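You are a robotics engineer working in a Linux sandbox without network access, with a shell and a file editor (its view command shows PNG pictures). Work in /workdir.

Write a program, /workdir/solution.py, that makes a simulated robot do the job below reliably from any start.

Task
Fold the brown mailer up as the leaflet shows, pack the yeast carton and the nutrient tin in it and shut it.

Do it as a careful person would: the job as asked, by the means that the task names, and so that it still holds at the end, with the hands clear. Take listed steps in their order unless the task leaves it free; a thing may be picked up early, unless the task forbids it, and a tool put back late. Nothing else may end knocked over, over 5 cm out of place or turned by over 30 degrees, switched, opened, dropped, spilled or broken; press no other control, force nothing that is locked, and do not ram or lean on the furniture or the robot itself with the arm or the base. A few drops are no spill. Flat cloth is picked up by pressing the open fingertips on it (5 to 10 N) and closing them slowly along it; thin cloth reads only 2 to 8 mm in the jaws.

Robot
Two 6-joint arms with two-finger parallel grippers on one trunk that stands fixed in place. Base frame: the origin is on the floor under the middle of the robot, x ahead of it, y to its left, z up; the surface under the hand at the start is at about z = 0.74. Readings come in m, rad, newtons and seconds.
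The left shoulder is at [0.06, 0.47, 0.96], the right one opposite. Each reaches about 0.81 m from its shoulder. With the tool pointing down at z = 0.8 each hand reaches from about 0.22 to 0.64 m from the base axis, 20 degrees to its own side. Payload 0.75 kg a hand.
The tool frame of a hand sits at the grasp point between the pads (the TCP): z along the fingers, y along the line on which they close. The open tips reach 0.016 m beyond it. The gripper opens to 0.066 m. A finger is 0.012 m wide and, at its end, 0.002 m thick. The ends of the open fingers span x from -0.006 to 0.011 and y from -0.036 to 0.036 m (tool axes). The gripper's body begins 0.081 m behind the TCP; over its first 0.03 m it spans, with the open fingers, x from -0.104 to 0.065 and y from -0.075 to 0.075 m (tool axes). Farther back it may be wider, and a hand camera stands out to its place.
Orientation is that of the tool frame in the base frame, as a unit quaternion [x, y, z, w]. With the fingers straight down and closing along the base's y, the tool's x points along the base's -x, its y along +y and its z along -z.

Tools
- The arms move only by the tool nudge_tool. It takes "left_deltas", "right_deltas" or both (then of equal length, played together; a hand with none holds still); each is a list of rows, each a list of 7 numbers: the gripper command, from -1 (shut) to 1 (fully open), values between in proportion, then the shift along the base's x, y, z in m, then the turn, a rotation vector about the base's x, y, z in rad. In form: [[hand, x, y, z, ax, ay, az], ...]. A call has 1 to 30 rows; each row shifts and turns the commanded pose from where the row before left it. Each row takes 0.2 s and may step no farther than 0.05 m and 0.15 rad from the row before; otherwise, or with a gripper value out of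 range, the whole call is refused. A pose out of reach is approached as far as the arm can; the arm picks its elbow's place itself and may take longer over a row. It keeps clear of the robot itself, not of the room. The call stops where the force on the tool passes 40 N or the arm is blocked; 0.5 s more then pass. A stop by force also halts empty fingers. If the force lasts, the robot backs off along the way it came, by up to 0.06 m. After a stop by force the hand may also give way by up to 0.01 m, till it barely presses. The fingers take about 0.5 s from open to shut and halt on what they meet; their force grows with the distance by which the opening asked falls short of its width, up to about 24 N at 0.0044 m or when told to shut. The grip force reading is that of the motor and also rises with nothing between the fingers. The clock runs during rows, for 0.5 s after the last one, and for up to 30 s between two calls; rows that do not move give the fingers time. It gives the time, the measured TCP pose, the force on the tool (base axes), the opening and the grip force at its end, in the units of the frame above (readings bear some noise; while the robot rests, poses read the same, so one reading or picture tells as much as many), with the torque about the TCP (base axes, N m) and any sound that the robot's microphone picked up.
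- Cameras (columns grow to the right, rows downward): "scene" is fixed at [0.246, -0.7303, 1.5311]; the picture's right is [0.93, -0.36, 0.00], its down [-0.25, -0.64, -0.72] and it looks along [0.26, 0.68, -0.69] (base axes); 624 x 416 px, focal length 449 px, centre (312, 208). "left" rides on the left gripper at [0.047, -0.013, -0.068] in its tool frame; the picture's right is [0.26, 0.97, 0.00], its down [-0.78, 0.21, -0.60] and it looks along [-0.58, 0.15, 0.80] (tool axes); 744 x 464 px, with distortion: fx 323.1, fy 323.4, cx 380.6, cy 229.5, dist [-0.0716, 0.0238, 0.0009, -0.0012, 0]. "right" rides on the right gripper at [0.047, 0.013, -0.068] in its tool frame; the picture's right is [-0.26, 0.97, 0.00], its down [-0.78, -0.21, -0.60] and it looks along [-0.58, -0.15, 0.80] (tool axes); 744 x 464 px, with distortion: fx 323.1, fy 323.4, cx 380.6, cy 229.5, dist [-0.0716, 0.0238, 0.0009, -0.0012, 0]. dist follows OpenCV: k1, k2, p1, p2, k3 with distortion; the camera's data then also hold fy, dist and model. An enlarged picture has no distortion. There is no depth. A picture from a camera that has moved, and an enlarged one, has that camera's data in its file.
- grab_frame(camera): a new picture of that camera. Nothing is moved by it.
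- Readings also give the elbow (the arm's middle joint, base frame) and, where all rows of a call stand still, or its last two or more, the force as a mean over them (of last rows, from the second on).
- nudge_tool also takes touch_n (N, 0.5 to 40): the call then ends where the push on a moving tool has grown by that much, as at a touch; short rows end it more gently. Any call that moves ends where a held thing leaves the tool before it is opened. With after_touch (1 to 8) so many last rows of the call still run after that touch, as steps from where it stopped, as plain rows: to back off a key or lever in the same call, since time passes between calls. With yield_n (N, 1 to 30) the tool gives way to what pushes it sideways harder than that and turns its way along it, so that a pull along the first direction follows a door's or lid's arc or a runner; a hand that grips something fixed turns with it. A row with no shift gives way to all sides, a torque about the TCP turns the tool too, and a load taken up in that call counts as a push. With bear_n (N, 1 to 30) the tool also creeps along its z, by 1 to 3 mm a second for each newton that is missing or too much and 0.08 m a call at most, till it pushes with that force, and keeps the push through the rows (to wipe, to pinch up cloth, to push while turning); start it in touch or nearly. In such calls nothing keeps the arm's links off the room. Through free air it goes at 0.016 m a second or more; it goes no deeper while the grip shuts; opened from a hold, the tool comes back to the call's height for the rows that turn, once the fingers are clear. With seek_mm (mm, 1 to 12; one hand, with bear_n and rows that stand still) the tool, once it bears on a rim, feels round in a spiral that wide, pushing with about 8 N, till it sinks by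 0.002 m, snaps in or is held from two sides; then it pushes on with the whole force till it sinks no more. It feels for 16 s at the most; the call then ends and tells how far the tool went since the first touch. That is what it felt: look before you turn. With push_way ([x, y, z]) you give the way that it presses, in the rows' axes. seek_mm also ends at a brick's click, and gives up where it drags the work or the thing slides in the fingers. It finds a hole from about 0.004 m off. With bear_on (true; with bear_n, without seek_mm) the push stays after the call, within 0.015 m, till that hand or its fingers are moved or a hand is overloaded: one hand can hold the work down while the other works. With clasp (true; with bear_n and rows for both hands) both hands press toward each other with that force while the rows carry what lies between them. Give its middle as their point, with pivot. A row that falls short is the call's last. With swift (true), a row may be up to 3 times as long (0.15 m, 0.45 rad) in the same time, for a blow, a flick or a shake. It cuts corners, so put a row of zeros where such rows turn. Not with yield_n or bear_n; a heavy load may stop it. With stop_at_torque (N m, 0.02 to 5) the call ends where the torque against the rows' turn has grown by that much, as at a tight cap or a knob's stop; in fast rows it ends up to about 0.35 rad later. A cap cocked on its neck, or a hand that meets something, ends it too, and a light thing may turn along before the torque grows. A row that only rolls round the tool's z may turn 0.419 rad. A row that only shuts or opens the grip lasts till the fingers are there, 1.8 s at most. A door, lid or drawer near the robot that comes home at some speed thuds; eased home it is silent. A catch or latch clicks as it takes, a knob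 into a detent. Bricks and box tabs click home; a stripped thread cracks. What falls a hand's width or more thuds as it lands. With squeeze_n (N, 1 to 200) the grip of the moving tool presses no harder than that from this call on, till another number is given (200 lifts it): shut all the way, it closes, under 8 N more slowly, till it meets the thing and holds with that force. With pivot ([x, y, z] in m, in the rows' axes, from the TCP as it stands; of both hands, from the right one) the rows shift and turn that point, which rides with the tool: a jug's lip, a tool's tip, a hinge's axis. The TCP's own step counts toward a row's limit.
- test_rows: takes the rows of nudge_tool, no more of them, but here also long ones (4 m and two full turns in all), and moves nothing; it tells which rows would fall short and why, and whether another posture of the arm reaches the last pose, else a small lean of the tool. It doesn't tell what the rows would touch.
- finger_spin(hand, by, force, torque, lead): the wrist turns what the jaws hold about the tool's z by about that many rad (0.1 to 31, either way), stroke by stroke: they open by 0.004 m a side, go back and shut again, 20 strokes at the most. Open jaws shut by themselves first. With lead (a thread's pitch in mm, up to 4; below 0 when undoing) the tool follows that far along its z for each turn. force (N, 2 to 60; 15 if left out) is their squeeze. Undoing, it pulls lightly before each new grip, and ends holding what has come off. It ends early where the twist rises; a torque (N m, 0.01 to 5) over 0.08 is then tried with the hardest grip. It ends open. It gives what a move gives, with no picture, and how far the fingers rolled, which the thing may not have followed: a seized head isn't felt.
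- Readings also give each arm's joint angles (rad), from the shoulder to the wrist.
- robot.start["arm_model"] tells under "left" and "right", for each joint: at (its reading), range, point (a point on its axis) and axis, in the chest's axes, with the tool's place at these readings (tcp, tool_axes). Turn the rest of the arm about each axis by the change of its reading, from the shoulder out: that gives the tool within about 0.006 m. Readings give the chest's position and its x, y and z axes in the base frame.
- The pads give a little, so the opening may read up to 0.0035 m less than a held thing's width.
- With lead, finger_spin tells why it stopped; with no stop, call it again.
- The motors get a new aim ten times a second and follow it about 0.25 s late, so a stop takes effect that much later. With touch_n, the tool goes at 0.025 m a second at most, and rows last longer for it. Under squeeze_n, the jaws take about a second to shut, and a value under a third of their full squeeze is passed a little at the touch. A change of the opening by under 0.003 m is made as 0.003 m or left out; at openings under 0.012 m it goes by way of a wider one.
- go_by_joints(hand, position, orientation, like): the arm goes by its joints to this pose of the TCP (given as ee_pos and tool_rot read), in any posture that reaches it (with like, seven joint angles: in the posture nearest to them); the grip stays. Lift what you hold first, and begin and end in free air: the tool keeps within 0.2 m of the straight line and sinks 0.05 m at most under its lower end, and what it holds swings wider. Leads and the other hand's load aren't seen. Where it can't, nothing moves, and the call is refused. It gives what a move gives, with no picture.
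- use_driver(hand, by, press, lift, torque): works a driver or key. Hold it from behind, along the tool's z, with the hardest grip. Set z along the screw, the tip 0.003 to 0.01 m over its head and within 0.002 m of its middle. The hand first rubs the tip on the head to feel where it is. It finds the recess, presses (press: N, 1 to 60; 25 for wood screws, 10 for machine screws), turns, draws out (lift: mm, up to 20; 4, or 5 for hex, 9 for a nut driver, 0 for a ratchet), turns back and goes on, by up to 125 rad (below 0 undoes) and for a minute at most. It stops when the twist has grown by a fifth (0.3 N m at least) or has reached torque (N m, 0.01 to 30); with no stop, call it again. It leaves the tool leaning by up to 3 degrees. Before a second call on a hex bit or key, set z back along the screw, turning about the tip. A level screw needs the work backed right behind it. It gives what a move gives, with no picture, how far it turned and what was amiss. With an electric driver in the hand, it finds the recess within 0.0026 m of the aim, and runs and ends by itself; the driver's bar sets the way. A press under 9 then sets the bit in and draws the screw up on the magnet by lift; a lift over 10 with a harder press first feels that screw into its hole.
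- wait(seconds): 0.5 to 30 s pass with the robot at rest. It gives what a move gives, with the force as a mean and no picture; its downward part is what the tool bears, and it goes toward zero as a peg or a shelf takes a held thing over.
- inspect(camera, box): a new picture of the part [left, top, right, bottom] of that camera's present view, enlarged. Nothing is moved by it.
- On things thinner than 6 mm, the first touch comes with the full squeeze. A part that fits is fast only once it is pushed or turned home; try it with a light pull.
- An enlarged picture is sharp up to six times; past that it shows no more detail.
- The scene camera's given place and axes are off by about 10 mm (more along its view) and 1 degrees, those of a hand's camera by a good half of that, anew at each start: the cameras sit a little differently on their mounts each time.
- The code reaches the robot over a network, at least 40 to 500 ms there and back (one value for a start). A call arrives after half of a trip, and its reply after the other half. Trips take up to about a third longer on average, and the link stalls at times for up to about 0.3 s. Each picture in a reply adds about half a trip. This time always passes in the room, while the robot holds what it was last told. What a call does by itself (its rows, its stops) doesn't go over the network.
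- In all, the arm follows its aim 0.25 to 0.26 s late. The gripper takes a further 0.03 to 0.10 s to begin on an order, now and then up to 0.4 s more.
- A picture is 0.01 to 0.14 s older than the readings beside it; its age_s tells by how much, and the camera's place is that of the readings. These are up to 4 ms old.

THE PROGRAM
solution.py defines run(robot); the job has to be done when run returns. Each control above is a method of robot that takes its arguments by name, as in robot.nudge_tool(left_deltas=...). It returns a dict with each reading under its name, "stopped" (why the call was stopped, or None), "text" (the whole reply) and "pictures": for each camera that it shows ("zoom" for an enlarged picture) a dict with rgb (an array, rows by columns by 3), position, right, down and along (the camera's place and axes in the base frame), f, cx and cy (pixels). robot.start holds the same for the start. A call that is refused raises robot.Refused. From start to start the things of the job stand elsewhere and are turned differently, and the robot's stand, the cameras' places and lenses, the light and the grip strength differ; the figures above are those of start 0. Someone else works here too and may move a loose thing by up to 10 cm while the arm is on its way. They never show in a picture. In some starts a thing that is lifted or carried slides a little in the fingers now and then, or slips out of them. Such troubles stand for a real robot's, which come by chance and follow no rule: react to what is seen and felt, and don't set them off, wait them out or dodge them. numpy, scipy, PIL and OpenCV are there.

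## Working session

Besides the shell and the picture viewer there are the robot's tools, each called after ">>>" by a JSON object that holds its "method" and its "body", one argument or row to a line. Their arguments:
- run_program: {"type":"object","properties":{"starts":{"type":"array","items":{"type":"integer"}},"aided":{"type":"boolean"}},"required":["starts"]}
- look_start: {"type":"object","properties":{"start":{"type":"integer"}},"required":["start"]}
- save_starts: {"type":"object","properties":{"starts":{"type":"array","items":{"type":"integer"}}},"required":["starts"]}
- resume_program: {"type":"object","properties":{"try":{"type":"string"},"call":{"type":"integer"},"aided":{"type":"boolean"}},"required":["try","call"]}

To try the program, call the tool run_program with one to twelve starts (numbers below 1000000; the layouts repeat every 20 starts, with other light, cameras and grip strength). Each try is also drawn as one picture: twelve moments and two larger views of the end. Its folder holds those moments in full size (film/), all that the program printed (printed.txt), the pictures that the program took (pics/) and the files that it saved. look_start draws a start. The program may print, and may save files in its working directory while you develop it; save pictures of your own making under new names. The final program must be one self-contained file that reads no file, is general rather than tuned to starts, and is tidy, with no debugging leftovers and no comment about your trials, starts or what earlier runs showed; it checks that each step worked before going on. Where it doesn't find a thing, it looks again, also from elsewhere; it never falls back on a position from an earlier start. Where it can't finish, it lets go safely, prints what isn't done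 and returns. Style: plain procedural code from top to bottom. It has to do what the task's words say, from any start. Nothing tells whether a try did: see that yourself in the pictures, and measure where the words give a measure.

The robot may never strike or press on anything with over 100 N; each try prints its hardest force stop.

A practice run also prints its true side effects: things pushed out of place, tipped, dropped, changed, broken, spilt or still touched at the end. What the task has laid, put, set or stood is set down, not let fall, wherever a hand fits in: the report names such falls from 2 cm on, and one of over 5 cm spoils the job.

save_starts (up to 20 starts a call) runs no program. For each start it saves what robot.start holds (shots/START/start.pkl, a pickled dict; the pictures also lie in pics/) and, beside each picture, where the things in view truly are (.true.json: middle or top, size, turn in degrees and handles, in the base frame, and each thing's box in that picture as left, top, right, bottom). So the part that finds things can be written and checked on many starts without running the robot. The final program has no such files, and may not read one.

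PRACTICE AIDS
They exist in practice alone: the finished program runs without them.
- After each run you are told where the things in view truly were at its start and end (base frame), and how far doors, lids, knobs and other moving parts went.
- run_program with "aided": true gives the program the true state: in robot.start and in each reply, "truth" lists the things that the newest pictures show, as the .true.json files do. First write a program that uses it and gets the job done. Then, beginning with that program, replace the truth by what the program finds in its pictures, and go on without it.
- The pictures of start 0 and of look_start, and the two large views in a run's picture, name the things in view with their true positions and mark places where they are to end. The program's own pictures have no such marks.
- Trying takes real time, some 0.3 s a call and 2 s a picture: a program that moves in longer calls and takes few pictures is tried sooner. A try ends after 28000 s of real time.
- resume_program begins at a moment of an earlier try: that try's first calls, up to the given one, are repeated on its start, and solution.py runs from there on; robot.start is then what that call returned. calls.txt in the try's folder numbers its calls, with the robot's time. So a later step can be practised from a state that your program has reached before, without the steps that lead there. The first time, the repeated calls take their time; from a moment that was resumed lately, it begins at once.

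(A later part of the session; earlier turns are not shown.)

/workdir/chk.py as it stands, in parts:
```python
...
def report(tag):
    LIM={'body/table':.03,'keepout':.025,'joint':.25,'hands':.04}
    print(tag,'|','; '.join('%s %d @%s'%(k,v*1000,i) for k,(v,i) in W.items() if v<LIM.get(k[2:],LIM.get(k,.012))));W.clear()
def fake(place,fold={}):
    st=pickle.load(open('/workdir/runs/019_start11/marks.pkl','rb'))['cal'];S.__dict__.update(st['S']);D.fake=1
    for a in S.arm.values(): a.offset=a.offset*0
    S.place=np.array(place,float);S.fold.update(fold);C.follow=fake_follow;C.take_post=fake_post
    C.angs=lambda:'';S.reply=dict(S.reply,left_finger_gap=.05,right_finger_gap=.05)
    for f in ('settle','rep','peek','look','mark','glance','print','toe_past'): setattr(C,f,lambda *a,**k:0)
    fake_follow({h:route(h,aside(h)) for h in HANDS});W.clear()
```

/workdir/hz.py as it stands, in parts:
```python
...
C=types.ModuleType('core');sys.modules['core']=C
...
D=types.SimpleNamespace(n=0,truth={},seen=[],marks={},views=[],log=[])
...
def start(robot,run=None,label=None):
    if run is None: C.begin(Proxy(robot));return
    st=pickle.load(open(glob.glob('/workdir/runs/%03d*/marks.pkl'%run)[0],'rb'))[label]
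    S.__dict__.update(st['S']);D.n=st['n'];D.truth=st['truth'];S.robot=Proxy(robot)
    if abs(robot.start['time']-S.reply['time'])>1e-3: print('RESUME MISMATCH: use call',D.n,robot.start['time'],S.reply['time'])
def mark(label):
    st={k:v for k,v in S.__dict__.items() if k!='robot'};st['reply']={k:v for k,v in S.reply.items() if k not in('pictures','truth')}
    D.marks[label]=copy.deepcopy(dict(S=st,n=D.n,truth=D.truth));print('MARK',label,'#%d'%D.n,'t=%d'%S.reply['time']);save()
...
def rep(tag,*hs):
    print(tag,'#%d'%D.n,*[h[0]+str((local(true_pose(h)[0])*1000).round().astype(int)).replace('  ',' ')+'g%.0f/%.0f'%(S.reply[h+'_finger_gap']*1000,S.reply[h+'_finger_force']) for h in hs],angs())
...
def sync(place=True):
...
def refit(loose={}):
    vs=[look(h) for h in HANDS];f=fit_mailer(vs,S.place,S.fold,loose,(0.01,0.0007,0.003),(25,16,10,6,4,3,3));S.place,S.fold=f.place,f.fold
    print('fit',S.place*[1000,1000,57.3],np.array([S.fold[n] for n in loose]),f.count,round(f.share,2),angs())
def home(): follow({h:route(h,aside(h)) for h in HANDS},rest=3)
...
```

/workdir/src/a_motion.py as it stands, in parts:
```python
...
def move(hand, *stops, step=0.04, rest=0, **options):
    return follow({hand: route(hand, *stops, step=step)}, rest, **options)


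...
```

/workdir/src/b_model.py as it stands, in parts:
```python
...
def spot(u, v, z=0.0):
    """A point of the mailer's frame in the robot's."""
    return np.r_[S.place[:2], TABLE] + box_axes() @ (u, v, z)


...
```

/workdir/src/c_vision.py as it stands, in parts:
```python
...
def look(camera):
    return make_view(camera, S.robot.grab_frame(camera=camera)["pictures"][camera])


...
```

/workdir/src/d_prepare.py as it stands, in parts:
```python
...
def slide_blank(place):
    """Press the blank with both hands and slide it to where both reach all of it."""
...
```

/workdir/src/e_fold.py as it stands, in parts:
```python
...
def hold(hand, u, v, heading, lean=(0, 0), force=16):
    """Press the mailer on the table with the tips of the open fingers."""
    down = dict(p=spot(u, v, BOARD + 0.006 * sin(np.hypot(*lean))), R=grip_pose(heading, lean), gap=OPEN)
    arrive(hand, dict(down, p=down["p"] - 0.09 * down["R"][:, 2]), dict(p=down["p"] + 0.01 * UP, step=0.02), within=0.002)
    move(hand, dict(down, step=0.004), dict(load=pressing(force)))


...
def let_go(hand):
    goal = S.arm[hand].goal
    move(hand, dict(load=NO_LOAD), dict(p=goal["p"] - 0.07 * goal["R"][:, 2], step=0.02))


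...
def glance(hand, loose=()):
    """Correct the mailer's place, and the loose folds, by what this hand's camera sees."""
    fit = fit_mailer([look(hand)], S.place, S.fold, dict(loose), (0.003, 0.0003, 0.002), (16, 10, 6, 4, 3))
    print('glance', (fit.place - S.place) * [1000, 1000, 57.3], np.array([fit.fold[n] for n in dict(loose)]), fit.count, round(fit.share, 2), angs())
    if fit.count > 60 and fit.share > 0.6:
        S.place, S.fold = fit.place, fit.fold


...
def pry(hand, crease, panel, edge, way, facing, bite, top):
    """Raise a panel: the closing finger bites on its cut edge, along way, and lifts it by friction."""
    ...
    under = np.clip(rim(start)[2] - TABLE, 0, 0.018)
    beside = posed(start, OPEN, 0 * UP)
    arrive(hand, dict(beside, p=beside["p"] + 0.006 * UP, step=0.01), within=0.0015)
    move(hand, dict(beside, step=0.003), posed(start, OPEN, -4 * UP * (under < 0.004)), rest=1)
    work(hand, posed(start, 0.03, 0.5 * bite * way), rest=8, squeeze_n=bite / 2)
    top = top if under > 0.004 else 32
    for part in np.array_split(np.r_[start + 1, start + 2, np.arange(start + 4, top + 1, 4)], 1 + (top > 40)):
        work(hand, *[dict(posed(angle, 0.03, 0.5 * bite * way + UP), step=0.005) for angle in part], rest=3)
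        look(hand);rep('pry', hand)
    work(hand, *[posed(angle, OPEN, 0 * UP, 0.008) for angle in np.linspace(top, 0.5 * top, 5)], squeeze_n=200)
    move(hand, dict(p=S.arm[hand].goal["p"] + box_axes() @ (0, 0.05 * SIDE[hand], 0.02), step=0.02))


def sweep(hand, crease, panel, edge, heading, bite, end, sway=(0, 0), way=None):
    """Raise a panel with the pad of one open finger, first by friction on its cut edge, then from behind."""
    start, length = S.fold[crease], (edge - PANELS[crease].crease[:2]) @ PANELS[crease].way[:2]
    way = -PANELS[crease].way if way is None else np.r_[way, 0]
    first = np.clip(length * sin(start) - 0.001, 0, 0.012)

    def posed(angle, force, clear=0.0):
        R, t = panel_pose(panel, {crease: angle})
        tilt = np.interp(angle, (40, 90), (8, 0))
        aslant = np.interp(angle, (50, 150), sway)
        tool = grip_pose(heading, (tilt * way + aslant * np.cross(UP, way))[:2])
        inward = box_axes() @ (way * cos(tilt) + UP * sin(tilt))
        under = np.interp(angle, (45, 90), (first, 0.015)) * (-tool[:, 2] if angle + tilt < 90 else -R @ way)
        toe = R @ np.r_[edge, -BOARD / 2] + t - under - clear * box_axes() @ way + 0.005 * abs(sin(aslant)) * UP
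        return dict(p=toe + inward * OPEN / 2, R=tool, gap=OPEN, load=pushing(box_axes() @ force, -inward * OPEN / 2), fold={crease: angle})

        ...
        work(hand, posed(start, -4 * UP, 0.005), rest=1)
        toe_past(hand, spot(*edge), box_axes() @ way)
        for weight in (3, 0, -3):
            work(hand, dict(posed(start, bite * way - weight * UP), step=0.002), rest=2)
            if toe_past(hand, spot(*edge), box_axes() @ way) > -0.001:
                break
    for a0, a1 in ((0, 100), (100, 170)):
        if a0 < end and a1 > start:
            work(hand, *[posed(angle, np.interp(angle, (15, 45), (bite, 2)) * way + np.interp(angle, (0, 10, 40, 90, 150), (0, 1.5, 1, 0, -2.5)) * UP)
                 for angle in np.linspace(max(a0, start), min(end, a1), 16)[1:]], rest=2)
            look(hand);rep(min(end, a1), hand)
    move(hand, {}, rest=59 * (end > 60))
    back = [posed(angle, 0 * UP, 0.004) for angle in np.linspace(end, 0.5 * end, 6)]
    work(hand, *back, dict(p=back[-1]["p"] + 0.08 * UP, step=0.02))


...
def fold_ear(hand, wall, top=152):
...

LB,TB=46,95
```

View /workdir/start0/pics/000_scene.png

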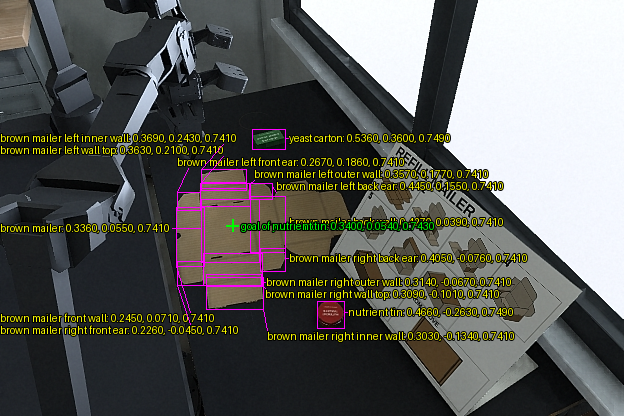

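```bash
cd /workdir && ls v runs/034_start0 runs/034_start0/pics | head -120; cat start0/pics/000_scene.true.json 2>/dev/null | head -c 1500; ls shots/0 shots/0/pics; cat sh.sh tools_sheet.py
```

```text
runs/034_start0:
calls.txt
film
film.png
log.pkl
marks.pkl
pics
printed.txt
solution.py
views.pkl

runs/034_start0/pics:
126_right.json
126_right.png
132_left.json
132_left.png
142_left.json
142_left.png
144_left.json
144_left.png
147_left.json
147_left.png
152_left.json
152_left.png
153_right.json
153_right.png
160_left.json
160_left.png
161_right.json
161_right.png
174_left.json
174_left.png
176_left.json
176_left.png
182_left.json
182_left.png
189_left.json
189_left.png
191_left.json
191_left.png
199_scene.json
199_scene.png
200_left.json
200_left.png
201_right.json
201_right.png
209_left.json
209_left.png
212_left.json
212_left.png
214_left.json
214_left.png
219_scene.json
219_scene.png
220_left.json
220_left.png
221_right.json
221_right.png
231_right.json
231_right.png
234_right.json
234_right.png
236_right.json
236_right.png
241_scene.json
241_scene.png
242_left.json
242_left.png
243_right.json
243_right.png

v:
rect.png
s1.png
shots/0:
pics
start.pkl

shots/0/pics:
000_left.json
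000_left.png
000_left.true.json
000_right.json
000_right.png
000_right.true.json
000_scene.json
000_scene.png
000_scene.true.json
#!/bin/bash
# sh.sh cols width [pattern] [run]
d=${4:-$(ls -d runs/* | tail -1)}
python3 tools_sheet.py v/s1.png $1 $2 $(ls $d/pics/*.png | grep -v '/000_' | grep -E "${3:-.}")
import sys
from PIL import Image, ImageDraw
def sheet(files, out, cols=3, w=None, labels=None):
    ims=[Image.open(f).convert('RGB') for f in files]
    if w: ims=[i.resize((w,int(i.height*w/i.width)),Image.LANCZOS) for i in ims]
    W=max(i.width for i in ims);H=max(i.height for i in ims)
    rows=(len(ims)+cols-1)//cols
    S=Image.new('RGB',(W*cols,H*rows))
    d=ImageDraw.Draw(S)
    for k,i in enumerate(ims):
        S.paste(i,((k%cols)*W,(k//cols)*H))
        d.text(((k%cols)*W+3,(k//cols)*H+3),labels[k] if labels else '/'.join(files[k].split('/')[-3:]),fill=(255,255,0))
    S.save(out)
if __name__=='__main__':
    sheet(sys.argv[4:],sys.argv[1],int(sys.argv[2]),int(sys.argv[3]) or None)
```

```bash
cd /workdir && sed -i 's/rest=59 \* (end > 60)/rest=20 * (end > 60)/; s/^LB,TB=46,95/LB,TB=49,95/' src/e_fold.py && cat > solution.py <<'E'
import sys,re; sys.path.insert(0,'/workdir')
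from hz import *
def run(robot):
    start(robot,34,'pried')
    hold('right',0.0,0.01,90,(0,25))
    pry('left','back','left wing',(0.2260,0.105),(-0.944,-0.33),90,8,58)
    sync(0)
    let_go('right');home();refit({'front':3,'back':15,'lid':4});mark('pried2')
    if D.truth['back wall']['now']<14: return
    slide_blank(FAR_PLACE);home();sync();refit({'front':3,'back':3,'lid':2})
    hold('right',0.0,-0.19,-90,(0,15))
    sweep('left','front','front',(-0.1217,-0.025),90,3,150,(0,-15))
    move('left',dict(p=spot(0.1,0.16,0.17)));sync(0);glance('left',{'back':2})
    sweep('left','back','left wing',(0.2260,0.105),90,3,156,(20,10))
    let_go('right');home()
    sync(0);refit({'front':5,'back':5,'lid':3});mark('walls')
    if D.truth['back wall']['now']<70: return
    slide_blank(NEAR_PLACE);home();refit({'front':3,'back':3,'lid':2});mark('near')
    for w in ('back','front'):
      for h in HANDS:
        s=SIDE[h]
        hold(OTHER[h],0.0,-s*0.19,s*90,(0,s*20))
        fold_ear(h,w)
        let_go(OTHER[h]);home();sync(0);refit();mark(h+w)
        if S.fold[h+' '+w+' ear']<50: return
E
```

```text
(no output)
```

>>> {"method": "resume_program", "body": {
  "try": "034_start0",
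  "call": 121,
  "aided": true
}}

```text
start 0: the program ran to its end; ended at 328 s after 56 calls; force stops 0; side effects: none; picture: runs/035_start0/film.png
truly, at the start (base frame, m): brown mailer middle [0.336, 0.055, 0.741], turned -100.0 degrees; yeast carton middle [0.536, 0.36, 0.749], turned -179.0 degrees; brown mailer inside top [0.34, 0.054, 0.743], turned -100.0 degrees; nutrient tin middle [0.466, -0.263, 0.749], turned 156.0 degrees; brown mailer left outer wall middle [0.357, 0.177, 0.741], turned to 0.0 degrees (shut 90.0, open 0.0); brown mailer left front ear middle [0.267, 0.186, 0.741], turned to -0.0 degrees (shut 90.0, open 0.0); brown mailer left wall top middle [0.363, 0.21, 0.741], turned to 0.0 degrees (shut 90.0, open 0.0); brown mailer left inner wall middle [0.369, 0.243, 0.741], turned to 0.0 degrees (shut 90.0, open 0.0); brown mailer front wall middle [0.245, 0.071, 0.741], turned to 0.0 degrees (shut 90.0, open 0.0); brown mailer left back ear middle [0.445, 0.155, 0.741], turned to 0.0 degrees (shut 90.0, open 0.0); brown mailer right outer wall middle [0.314, -0.067, 0.741], turned to 0.0 degrees (shut 90.0, open 0.0); brown mailer right front ear middle [0.226, -0.045, 0.741], turned to -0.0 degrees (shut 90.0, open 0.0); brown mailer right wall top middle [0.309, -0.101, 0.741], turned to 0.0 degrees (shut 90.0, open 0.0); brown mailer right inner wall middle [0.303, -0.134, 0.741], turned to 0.0 degrees (shut 90.0, open 0.0); brown mailer back wall middle [0.427, 0.039, 0.741], turned to -0.0 degrees (shut 90.0, open 0.0); brown mailer right back ear middle [0.405, -0.076, 0.741], turned to 0.0 degrees (shut 90.0, open 0.0)
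truly, at the end (base frame, m): brown mailer middle [0.372, 0.068, 0.742], turned -89.0 degrees; yeast carton middle [0.536, 0.36, 0.749], turned -179.0 degrees; brown mailer inside top [0.376, 0.068, 0.743], turned -89.0 degrees; nutrient tin middle [0.466, -0.263, 0.749], turned 156.0 degrees; brown mailer left front ear middle [0.305, 0.184, 0.771], turned to -0.6 degrees (shut 90.0, open 0.0); brown mailer left inner wall middle [0.369, 0.259, 0.742], turned to -0.0 degrees (shut 90.0, open 0.0); brown mailer right front ear middle [0.308, -0.051, 0.771], turned to -0.6 degrees (shut 90.0, open 0.0); brown mailer right inner wall middle [0.375, -0.124, 0.742], turned to 0.1 degrees (shut 90.0, open 0.0); brown mailer left wall top middle [0.369, 0.225, 0.742], turned to 0.0 degrees (shut 90.0, open 0.0); brown mailer right wall top middle [0.374, -0.09, 0.742], turned to -0.2 degrees (shut 90.0, open 0.0); brown mailer left outer wall middle [0.37, 0.192, 0.742], turned to 0.0 degrees (shut 90.0, open 0.0); brown mailer right outer wall middle [0.374, -0.056, 0.742], turned to 0.0 degrees (shut 90.0, open 0.0); brown mailer left back ear middle [0.459, 0.186, 0.752], turned to 0.0 degrees (shut 90.0, open 0.0); brown mailer right back ear middle [0.462, -0.048, 0.752], turned to 0.0 degrees (shut 90.0, open 0.0); brown mailer front wall middle [0.307, 0.066, 0.772], turned to 83.4 degrees (shut 90.0, open 0.0); brown mailer left lid wing middle [0.544, 0.175, 0.79], turned to 1.2 degrees (shut 90.0, open 0.0)
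truly, parts that move: brown mailer left outer wall turns from 90 (shut) to 0 (open) degrees: 0 at the start, 0 to 0.1 on the way, 0 at the end; brown mailer left front ear turns from 90 (shut) to 0 (open) degrees: -0 at the start, -14.3 to -0 on the way, -0.6 at the end; brown mailer left wall top turns from 90 (shut) to 0 (open) degrees: 0 at the start, 0 to 0 on the way, 0 at the end; brown mailer left inner wall turns from 90 (shut) to 0 (open) degrees: 0 at the start, 0 to 0 on the way, -0 at the end; brown mailer front wall turns from 90 (shut) to 0 (open) degrees: 0 at the start, 0 to 143.1 on the way, 83.4 at the end; brown mailer left back ear turns from 90 (shut) to 0 (open) degrees: 0 at the start, 0 to 0 on the way, 0 at the end; brown mailer right outer wall turns from 90 (shut) to 0 (open) degrees: 0 at the start, 0 to 0 on the way, 0 at the end; brown mailer right front ear turns from 90 (shut) to 0 (open) degrees: -0 at the start, -14.3 to -0 on the way, -0.6 at the end
RESUME MISMATCH: use call 121 206.9 206.5
glance [ 1.6 -0.1  0. ] [8.8] 149 0.92 B=9 F=18 Lid=2 @330,66,1
pry #131 l[174 97 71]g47/3 B=25 F=18 Lid=11 llw=6 @330,66,1
pry #133 l[114 92 126]g31/1 B=54 F=18 Lid=15 llw=8 @330,66,1
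sync #136 B=22 F=18 Lid=4 llw=1 @330,66,2 unseen ['lfe', 'liw', 'rlw', 'riw']
fit [333.5  68.9   1.6] [17.5 22.3  3.4] 838 1.0 llw=1 @330,66,2
MARK pried2 #140 t=243
sync #145 B=19 F=18 Lid=4 llw=1 @375,68,0 unseen ['B', 'Lid', 'Tk', 'rlw']
fit [377.3  71.3   0.4] [17.6 20.   2.5] 909 1.0 F=18 llw=1 @375,68,0
100 #155 l[-23 -26 48]g66/0 B=19 F=97 @375,68,0
150 #157 l[ 8 -25 30]g66/0 B=19 F=141 Lid=3 lfe=-9 rfe=-9 @375,68,0
sync #161 B=19 F=83 Lid=3 llw=1 @375,68,0 unseen ['B', 'Lid', 'Tk', 'lfe']
glance [ 2.   0.6 -0.1] [19.1] 208 0.95 F=83 llw=1 @375,68,0
100 #168 l[ -4 100 151]g66/0 F=83 @372,69,1
156 #170 l[-113 102  60]g66/0 F=83 @372,69,1
sync #175 B=21 F=83 Lid=4 llw=1 @372,68,1 unseen ['B', 'Lid', 'Tk', 'rlw']
fit [374.8  70.6   0.9] [84.8 21.8  3.2] 915 0.99 F=83 llw=1 @372,68,1
MARK walls #177 t=327
```

```bash
cd /workdir && ls runs/035_start0/pics/*.png | xargs -n1 basename | tr '\n' ' '; ./sh.sh 3 480 '13[24]_|16[29]_|171_|175_'
```

```text
154_right.png 160_left.png 166_left.png 168_left.png 172_scene.png 175_left.png 176_right.png 182_scene.png 183_left.png 184_right.png 193_left.png 195_left.png 200_scene.png 201_left.png 207_left.png 209_left.png 215_scene.png 216_left.png 217_right.png 
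```

View /workdir/v/s1.png

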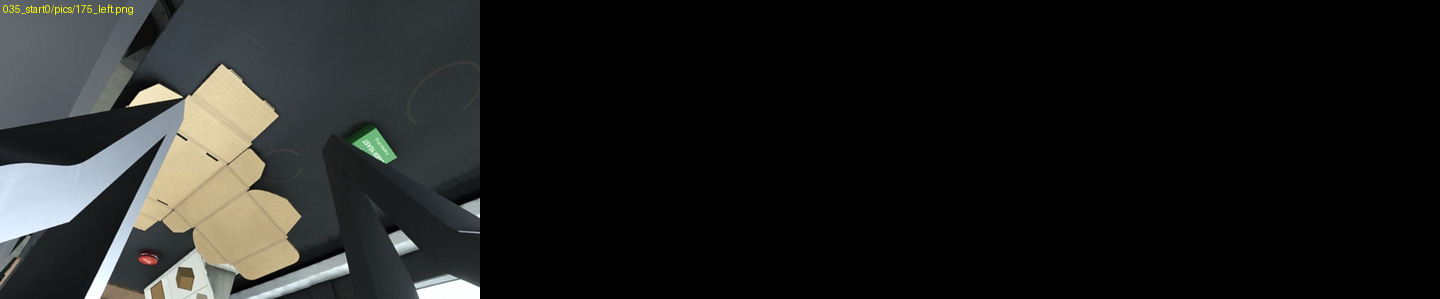

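```bash
cd /workdir && sed -n '118,128p;160,180p' runs/035_start0/calls.txt | cut -c1-150; ./sh.sh 3 480 '16[68]_|20[0179]_'
```

```text
118 203.6 s nudge_tool
119 206.5 s nudge_tool
120 206.7 s grab_frame
121 206.9 s grab_frame
122 210.8 s nudge_tool
123 213.2 s nudge_tool
124 216.3 s nudge_tool
125 217.4 s nudge_tool
126 217.6 s grab_frame
127 219.8 s nudge_tool
128 221.3 s nudge_tool
160 295.0 s nudge_tool
161 295.2 s grab_frame
162 295.5 s grab_frame
163 298.1 s nudge_tool
164 299.2 s nudge_tool
165 300.3 s nudge_tool
166 301.6 s nudge_tool
167 305.7 s nudge_tool
168 305.9 s grab_frame
169 310.1 s nudge_tool
170 310.3 s grab_frame
171 315.3 s nudge_tool
172 319.2 s nudge_tool
173 321.9 s nudge_tool
174 327.4 s nudge_tool
175 327.6 s grab_frame
176 327.9 s grab_frame
177 328.1 s grab_frame
```

View /workdir/v/s1.png

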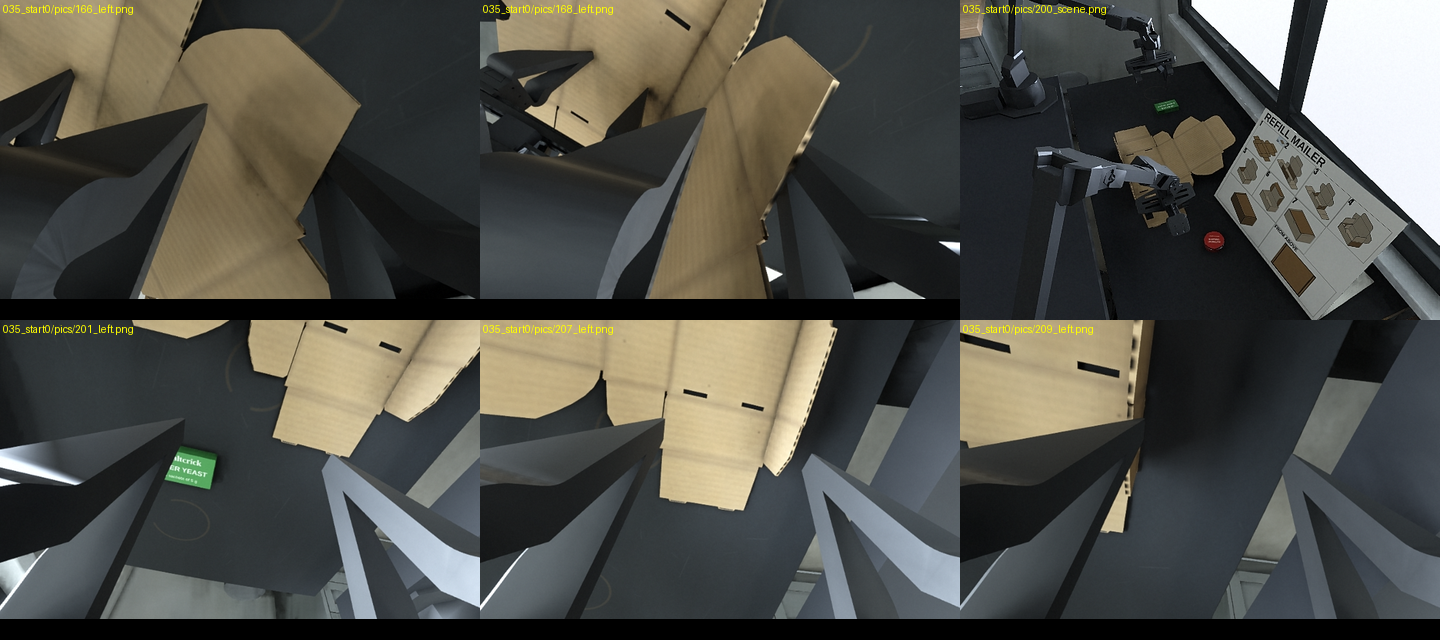

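```bash
cd /workdir && python3 - <<'E'
s=open('src/e_fold.py').read()
s=s.replace("def sweep(hand, crease, panel, edge, heading, bite, end, sway=(0, 0), way=None):","def sweep(hand, crease, panel, edge, heading, bite, end, sway=(0, 0), deep=0.012, way=None):")
s=s.replace("first = np.clip(length * sin(start) - 0.001, 0, 0.012)","first = np.clip(length * sin(start) - 0.001, 0, deep)")
s=s.replace("(first, 0.015))","(first, max(deep, 0.015)))")
s=s.replace("np.interp(angle, (15, 45), (bite, 2)) * way + np.interp(angle, (0, 10, 40, 90, 150), (0, 1.5, 1, 0, -2.5)) * UP)","bite * (np.interp(angle, (15, 45), (1, 0.7)) * way + np.interp(angle, (0, 10, 40, 90, 150), (0, 0.5, 0.3, 0, -0.8)) * UP))")
s=s.replace("        look(hand);rep('pry', hand)\n","        look(hand);rep('pry', hand)\n    move(hand, {}, rest=18 * (top > 40))\n")
open('src/e_fold.py','w').write(s)
s=open('solution.py').read()
s=s.replace("(0.2260,0.105),90,3,156,(20,10))","(0.2260,0.105),90,1,154,(20,10),0.025)")
open('solution.py','w').write(s)
s=open('hz.py').read()
s=s.replace("S.reply['time'])>1e-3","S.reply['time'])>0.8")
open('hz.py','w').write(s)
E
cat > t5.py <<'E'
from chk import *
fake(FAR_PLACE,dict(back=29,lid=4,front=84))
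C.hold('right',0.0,-0.19,-90,(0,15));report('hold')
C.sweep('left','back','left wing',(0.2260,0.105),90,1,154,(20,10),0.025);report('back')
E
python3 t5.py
```

```text
hold | 
back | l lid 9 @29; l left wing 1 @38; l tuck 8 @86
```

>>> {"method": "resume_program", "body": {
  "try": "034_start0",
  "call": 121,
  "aided": true
}}

```text
start 0: the program ran to its end; ended at 343 s after 67 calls; force stops 0; side effects: none; picture: runs/036_start0/film.png
truly, at the start (base frame, m): brown mailer middle [0.336, 0.055, 0.741], turned -100.0 degrees; yeast carton middle [0.536, 0.36, 0.749], turned -179.0 degrees; brown mailer inside top [0.34, 0.054, 0.743], turned -100.0 degrees; nutrient tin middle [0.466, -0.263, 0.749], turned 156.0 degrees; brown mailer left outer wall middle [0.357, 0.177, 0.741], turned to 0.0 degrees (shut 90.0, open 0.0); brown mailer left front ear middle [0.267, 0.186, 0.741], turned to -0.0 degrees (shut 90.0, open 0.0); brown mailer left wall top middle [0.363, 0.21, 0.741], turned to 0.0 degrees (shut 90.0, open 0.0); brown mailer left inner wall middle [0.369, 0.243, 0.741], turned to 0.0 degrees (shut 90.0, open 0.0); brown mailer front wall middle [0.245, 0.071, 0.741], turned to 0.0 degrees (shut 90.0, open 0.0); brown mailer left back ear middle [0.445, 0.155, 0.741], turned to 0.0 degrees (shut 90.0, open 0.0); brown mailer right outer wall middle [0.314, -0.067, 0.741], turned to 0.0 degrees (shut 90.0, open 0.0); brown mailer right front ear middle [0.226, -0.045, 0.741], turned to -0.0 degrees (shut 90.0, open 0.0); brown mailer right wall top middle [0.309, -0.101, 0.741], turned to 0.0 degrees (shut 90.0, open 0.0); brown mailer right inner wall middle [0.303, -0.134, 0.741], turned to 0.0 degrees (shut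 90.0, open 0.0); brown mailer back wall middle [0.427, 0.039, 0.741], turned to -0.0 degrees (shut 90.0, open 0.0); brown mailer right back ear middle [0.405, -0.076, 0.741], turned to 0.0 degrees (shut 90.0, open 0.0)
truly, at the end (base frame, m): brown mailer middle [0.375, 0.068, 0.742], turned -90.0 degrees; yeast carton middle [0.536, 0.36, 0.749], turned -179.0 degrees; brown mailer inside top [0.379, 0.068, 0.743], turned -90.0 degrees; nutrient tin middle [0.466, -0.263, 0.749], turned 156.0 degrees; brown mailer left front ear middle [0.311, 0.186, 0.771], turned to -0.6 degrees (shut 90.0, open 0.0); brown mailer left inner wall middle [0.377, 0.259, 0.742], turned to 0.0 degrees (shut 90.0, open 0.0); brown mailer right front ear middle [0.309, -0.049, 0.771], turned to -0.6 degrees (shut 90.0, open 0.0); brown mailer right inner wall middle [0.374, -0.123, 0.742], turned to 0.2 degrees (shut 90.0, open 0.0); brown mailer left wall top middle [0.377, 0.226, 0.742], turned to 0.0 degrees (shut 90.0, open 0.0); brown mailer right wall top middle [0.374, -0.09, 0.742], turned to -0.2 degrees (shut 90.0, open 0.0); brown mailer left outer wall middle [0.376, 0.192, 0.742], turned to 0.0 degrees (shut 90.0, open 0.0); brown mailer right outer wall middle [0.374, -0.056, 0.742], turned to 0.0 degrees (shut 90.0, open 0.0); brown mailer left back ear middle [0.465, 0.185, 0.751], turned to 0.0 degrees (shut 90.0, open 0.0); brown mailer front wall middle [0.31, 0.069, 0.772], turned to 83.3 degrees (shut 90.0, open 0.0); brown mailer right back ear middle [0.463, -0.05, 0.751], turned to 0.0 degrees (shut 90.0, open 0.0); brown mailer left lid wing middle [0.553, 0.171, 0.783], turned to -0.0 degrees (shut 90.0, open 0.0)
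truly, parts that move: brown mailer left outer wall turns from 90 (shut) to 0 (open) degrees: 0 at the start, 0 to 0.4 on the way, 0 at the end; brown mailer left front ear turns from 90 (shut) to 0 (open) degrees: -0 at the start, -14.6 to -0 on the way, -0.6 at the end; brown mailer left wall top turns from 90 (shut) to 0 (open) degrees: 0 at the start, 0 to 0 on the way, 0 at the end; brown mailer left inner wall turns from 90 (shut) to 0 (open) degrees: 0 at the start, 0 to 0 on the way, 0 at the end; brown mailer front wall turns from 90 (shut) to 0 (open) degrees: 0 at the start, 0 to 143.2 on the way, 83.3 at the end; brown mailer left back ear turns from 90 (shut) to 0 (open) degrees: 0 at the start, 0 to 0 on the way, 0 at the end; brown mailer right outer wall turns from 90 (shut) to 0 (open) degrees: 0 at the start, 0 to 0 on the way, 0 at the end; brown mailer right front ear turns from 90 (shut) to 0 (open) degrees: -0 at the start, -14.6 to -0 on the way, -0.6 at the end
glance [ 2.   0.5 -0. ] [8.8] 150 0.93 B=9 F=18 Lid=2 @331,66,1
pry #134 l[176 96 73]g39/2 B=26 F=18 Lid=11 llw=6 @330,67,1
pry #136 l[115 91 128]g31/1 B=54 F=18 Lid=15 llw=8 @331,67,1
sync #140 B=25 F=18 Lid=4 llw=1 @331,67,1 unseen ['lfe', 'liw', 'rlw', 'riw']
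fit [334.   69.5   1.6] [17.4 25.7  3.1] 840 1.0 llw=1 @331,66,2
MARK pried2 #144 t=251
sync #150 B=23 F=18 Lid=4 llw=1 @374,68,0 unseen ['B', 'Lid', 'Tk', 'rlw']
fit [376.9  70.5  -0.1] [17.6 23.5  2.7] 904 0.99 F=18 llw=1 @374,68,0
100 #164 l[-23 -26 49]g66/0 B=23 F=94 @377,68,-1
150 #166 l[ 10 -26 30]g66/0 B=23 F=141 Lid=3 lfe=-8 rfe=-8 @377,68,-1
sync #170 B=23 F=83 Lid=3 llw=1 @377,68,-1 unseen ['B', 'Lid', 'Tk', 'lfe']
glance [ 4.9  0.8 -0.8] [22.7] 205 0.93 F=83 llw=1 @377,68,-1
100 #179 l[ -1 104 141]g66/0 F=83 @375,68,0
154 #181 l[-101 104  62]g66/0 F=83 @375,68,0
sync #186 B=19 F=83 Lid=1 @375,68,0 unseen ['B', 'Lid', 'Tk', 'rlw']
fit [378.3  71.2  -0.5] [85.1 19.6  0.9] 924 1.0 F=83 @375,68,0
MARK walls #188 t=342
```

```bash
cd /workdir && python3 lg.py 36 171 181 l | cut -c1-220; cat lg.py; python3 - <<'E'
import glob
from tools_sheet import sheet
f=sorted(glob.glob('runs/036_start0/film/*.png'));print(f)
E
```

```text
172 l goal [185  95  60] err [4.5 2.4 2.7] [ 0.  -0.7  0. ] dq [ -5   3 -16  -5   4  -3] q [0.4 1.  0.7 0.4 1.4 1.9] F [ 7 -2  5] g66/0
173 l goal [185  95  60] err [ 2.8  4.4 -2.4] [ 0.2 -0.3  0.3] dq [-7  2  3 -5 -7 -4] q [0.4 1.  0.7 0.4 1.4 1.9] F [26 -7 -1] g66/0
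174 l goal [185  95  60] err [ 2.   4.6 -0.3] [ 0.2 -0.1  0.2] dq [-7 -2  5 -4 -2 -4] q [0.4 1.  0.7 0.4 1.4 1.9] F [ 7  2 -3] g66/0
175 l goal [185  95  60] err [-6.4 -8.1 -0.2] [-0.2  0.4 -1.2] dq [15  1  0  7  6 -5] q [0.4 1.  0.7 0.4 1.4 1.9] F [-16   7   2] g66/0
176 l goal [185  95  60] err [-1.9 -2.8 -0.7] [ 0.1 -0.1 -0.5] dq [ 7  0  2 -3 -2 -2] q [0.4 1.  0.7 0.4 1.4 1.9] F [-15   6   3] g66/0
177 l goal [185  95  52] err [-2.1 -0.8 -1.4] [ 0.2  0.2 -0.2] dq [ 4  0  5 -3  0  0] q [0.4 1.  0.7 0.4 1.4 1.9] F [-6  3  4] g66/0
178 l goal [  5 105 139] err [-1.8 -1.4  1.7] [-0.3  0.2 -0.5] dq [ 2 -3  0  7  5 -9] q [0.6 0.3 1.8 0.3 1.  2. ] F [12 -8 -1] g66/0
180 l goal [-94 106  60] err [-2.9 -0.6  1.5] [-0.1  0.2  0.1] dq [ 5 -7  4  6  3  1] q [0.8 0.3 2.1 0.3 0.6 2.2] F [2 0 6] g66/0
import sys;from hz import *
run,a,b=map(int,sys.argv[1:4]);hs=[h for h in HANDS if len(sys.argv)<5 or h[0] in sys.argv[4]]
d=glob.glob('runs/%03d*'%run)[0];st=list(pickle.load(open(d+'/marks.pkl','rb')).values())[-1];S.__dict__.update(st['S'])
for n,A,r in pickle.load(open(d+'/log.pkl','rb')):
    if a<=n<=b:
        S.reply=r
        for h in hs:
            g=A[h]['goal'];p,R=true_pose(h)
            print(n,h[0],'goal',(local(g['p'])*1000).round().astype(int),'err',(p-g['p'])@box_axes()*1000,np.degrees(turn_between(g['R'],R)@box_axes()),'dq',((motors(h)-A[h]['q'])*1000).round().astype(int),'q',motors(h),'F',np.round(r[h+'_force']).astype(int),'g%.0f/%.0f'%(r[h+'_finger_gap']*1000,r[h+'_finger_force']))
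['runs/036_start0/film/00_207s.png', 'runs/036_start0/film/01_219s.png', 'runs/036_start0/film/02_232s.png', 'runs/036_start0/film/03_244s.png', 'runs/036_start0/film/04_246s.png', 'runs/036_start0/film/05_260s.png', 'runs/036_start0/film/06_285s.png', 'runs/036_start0/film/07_303s.png', 'runs/036_start0/film/08_308s.png', 'runs/036_start0/film/09_326s.png', 'runs/036_start0/film/10_342s.png', 'runs/036_start0/film/11_343s.png']
```

View /workdir/runs/036_start0/film.png

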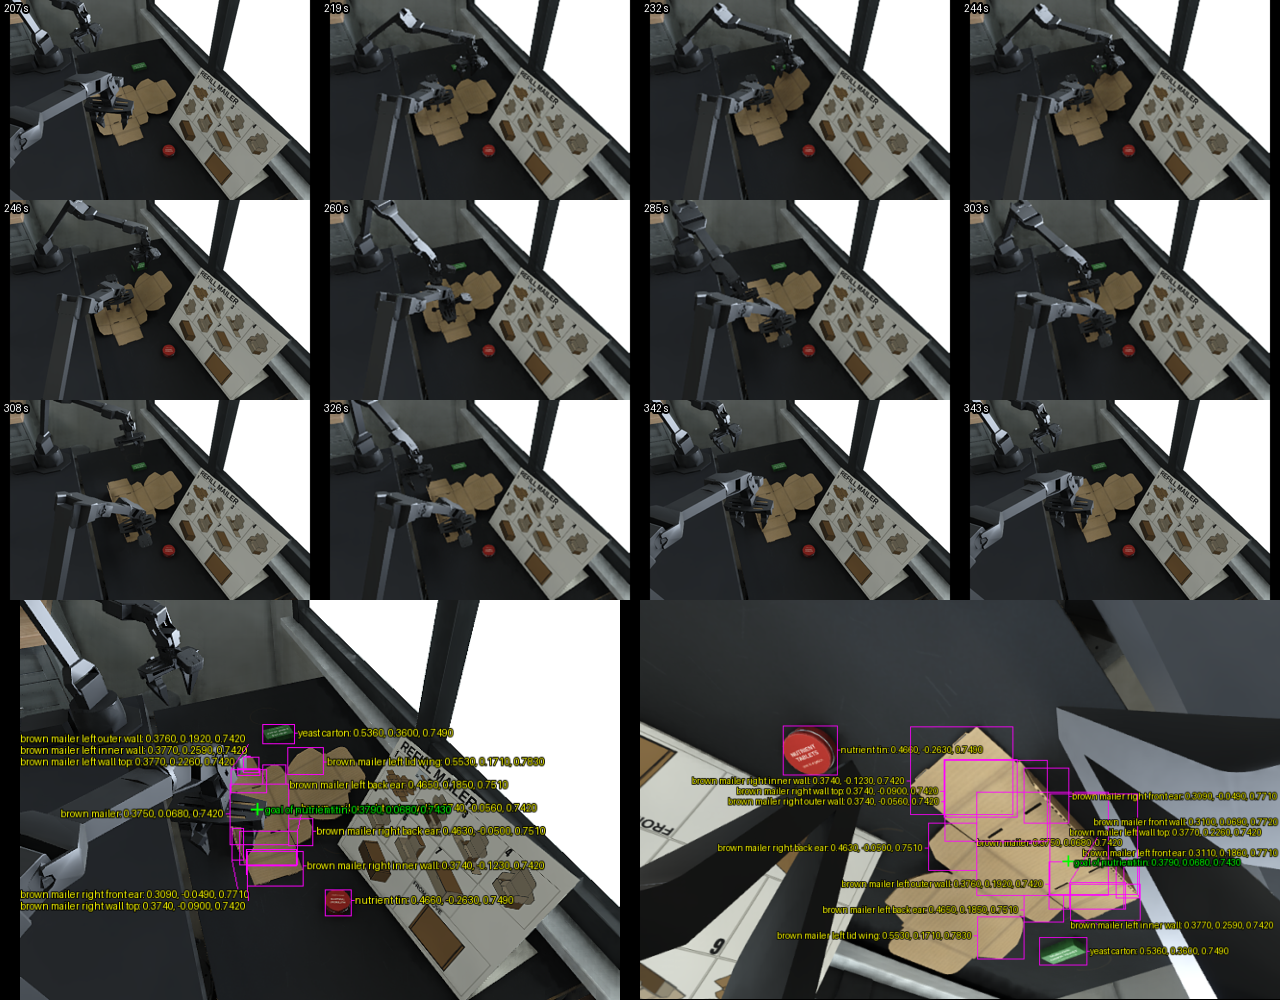

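```bash
cd /workdir && python3 lg.py 35 161 168 l | cut -c1-220; echo; python3 lg.py 36 126 137 l | cut -c1-220; grep -n "17[1-8] " runs/036_start0/calls.txt | head -12; python3 - <<'E'
from hz import *
for n,A,r in pickle.load(open('runs/036_start0/log.pkl','rb')):
    if 170<=n<=178: print(n,A['left']['sag']*1000,A['left']['way'])
E
```

```text
163 l goal [191 100  63] err [ 0.2  2.9 -0.8] [ 0.2 -0.  -0.1] dq [-4 -3  7 -3 -2 -6] q [0.4 1.  0.8 0.4 1.4 1.9] F [ 5 -2  5] g66/0
164 l goal [191 100  63] err [ 0.5  2.1 -1.6] [0.2 0.2 0.6] dq [-3 -1  7 -1 -5  7] q [0.4 1.  0.8 0.4 1.4 1.9] F [-20  10   2] g66/0
165 l goal [191 100  63] err [0.4 0.8 0.1] [ 0. -0.  0.] dq [-1  0  0 -1  1  0] q [0.4 1.  0.8 0.4 1.4 1.9] F [-23  10   2] g66/0
166 l goal [191 100  55] err [2.4 0.2 2.8] [-0.1 -0.8 -0.2] dq [-1 -5  0 -4 -6 -6] q [0.4 1.  0.8 0.4 1.3 1.9] F [ 7 -1  5] g66/0
167 l goal [  4 106 149] err [-3.  -5.1  1.8] [-0.2  0.1 -0.9] dq [12  1 -8  3  7 -3] q [0.6 0.2 1.8 0.3 1.  2.1] F [12 -8 -1] g66/0

126 l goal [149 100  65] err [-0.6  1.   0.1] [ 0.1  0.2 -0.1] dq [-1  0  1  0  4 -2] q [ 0.5  1.   0.8  0.2  1.5 -0.7] F [-19  10   0] g66/0
128 l goal [148  99  22] err [ 1.3 -2.   4.6] [-0.3 -0.3  0.1] dq [ 1 -5 -7  2  4  2] q [ 0.5  1.   0.8  0.2  1.4 -0.7] F [ 6 -2  4] g66/0
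129 l goal [148  99  22] err [-1.6 -0.8 -2.1] [-0.1  0.1  0. ] dq [ 2 -2 10  2 -9  0] q [ 0.5  1.   0.8  0.2  1.4 -0.7] F [-19  10   2] g66/0
130 l goal [148  99  22] err [-0.4  0.2  0.4] [-0.1  0.4 -0.1] dq [-2  4 -7  4  9 -4] q [ 0.5  1.1  0.8  0.2  1.4 -0.7] F [-21  11   1] g66/0
131 l goal [148  99  16] err [-0.2  0.2  0.5] [0.1 0.4 0. ] dq [ -1   6 -13   2  14   0] q [ 0.5  1.1  0.8  0.2  1.4 -0.7] F [-5  4  4] g66/0
132 l goal [148  99  16] err [-2.3 -1.3 -3.8] [ 0.3  0.2 -0.7] dq [ 5  7 -1 -3  0 -6] q [ 0.5  1.1  0.8  0.2  1.4 -0.7] F [17 -4  2] g59/4
133 l goal [129  98  70] err [1.  1.9 3.1] [ 0.6 -0.3  0.1] dq [  0  -4  -3 -11   8   6] q [ 0.5  0.9  0.9  0.2  1.4 -0.7] F [23 -8 -1] g39/2
135 l goal [ 74  96 128] err [-5.1 -4.1 -0.5] [ 0.3  0.5 -0.4] dq [12  2 -2  1  9  6] q [ 0.6  0.6  1.2  0.2  1.4 -0.6] F [ 18 -10  -1] g31/1
137 l goal [ 74  96 128] err [-5.1 -4.2 -0.2] [ 0.3  0.5 -0.4] dq [12  2 -2  1  9  6] q [ 0.6  0.6  1.2  0.2  1.4 -0.6] F [18 -9 -2] g31/0
171:171 308.7 s grab_frame
172:172 311.4 s nudge_tool
173:173 312.4 s nudge_tool
174:174 313.5 s nudge_tool
175:175 314.7 s nudge_tool
176:176 315.8 s nudge_tool
177:177 317.1 s nudge_tool
178:178 321.2 s nudge_tool
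172 [  0.9 -23.7  -6.4  -3.    1.2  -2.4] [-1.  1.  1.  1. -1. -1.]
173 [  4.5 -25.7   4.6   0.6  -1.4  -0.4] [ 1. -1.  1.  1. -1. -1.]
174 [  9.4 -26.8   2.2   4.1   3.8  -0.4] [ 1. -1. -1.  1.  1. -1.]
175 [ 14.4 -25.2  -1.1   7.    5.   -0.4] [ 1.  1. -1.  1.  1. -1.]
176 [  4.1 -26.   -1.2   2.4   0.7  -0.4] [-1.  1. -1. -1. -1. -1.]
177 [  4.1 -26.   -1.2   2.4   0.7  -0.4] [-1.  1.  1. -1. -1. -1.]
178 [  4.1 -26.   -1.2   2.4   0.7  -0.4] [ 1. -1.  1. -1. -1.  1.]
```

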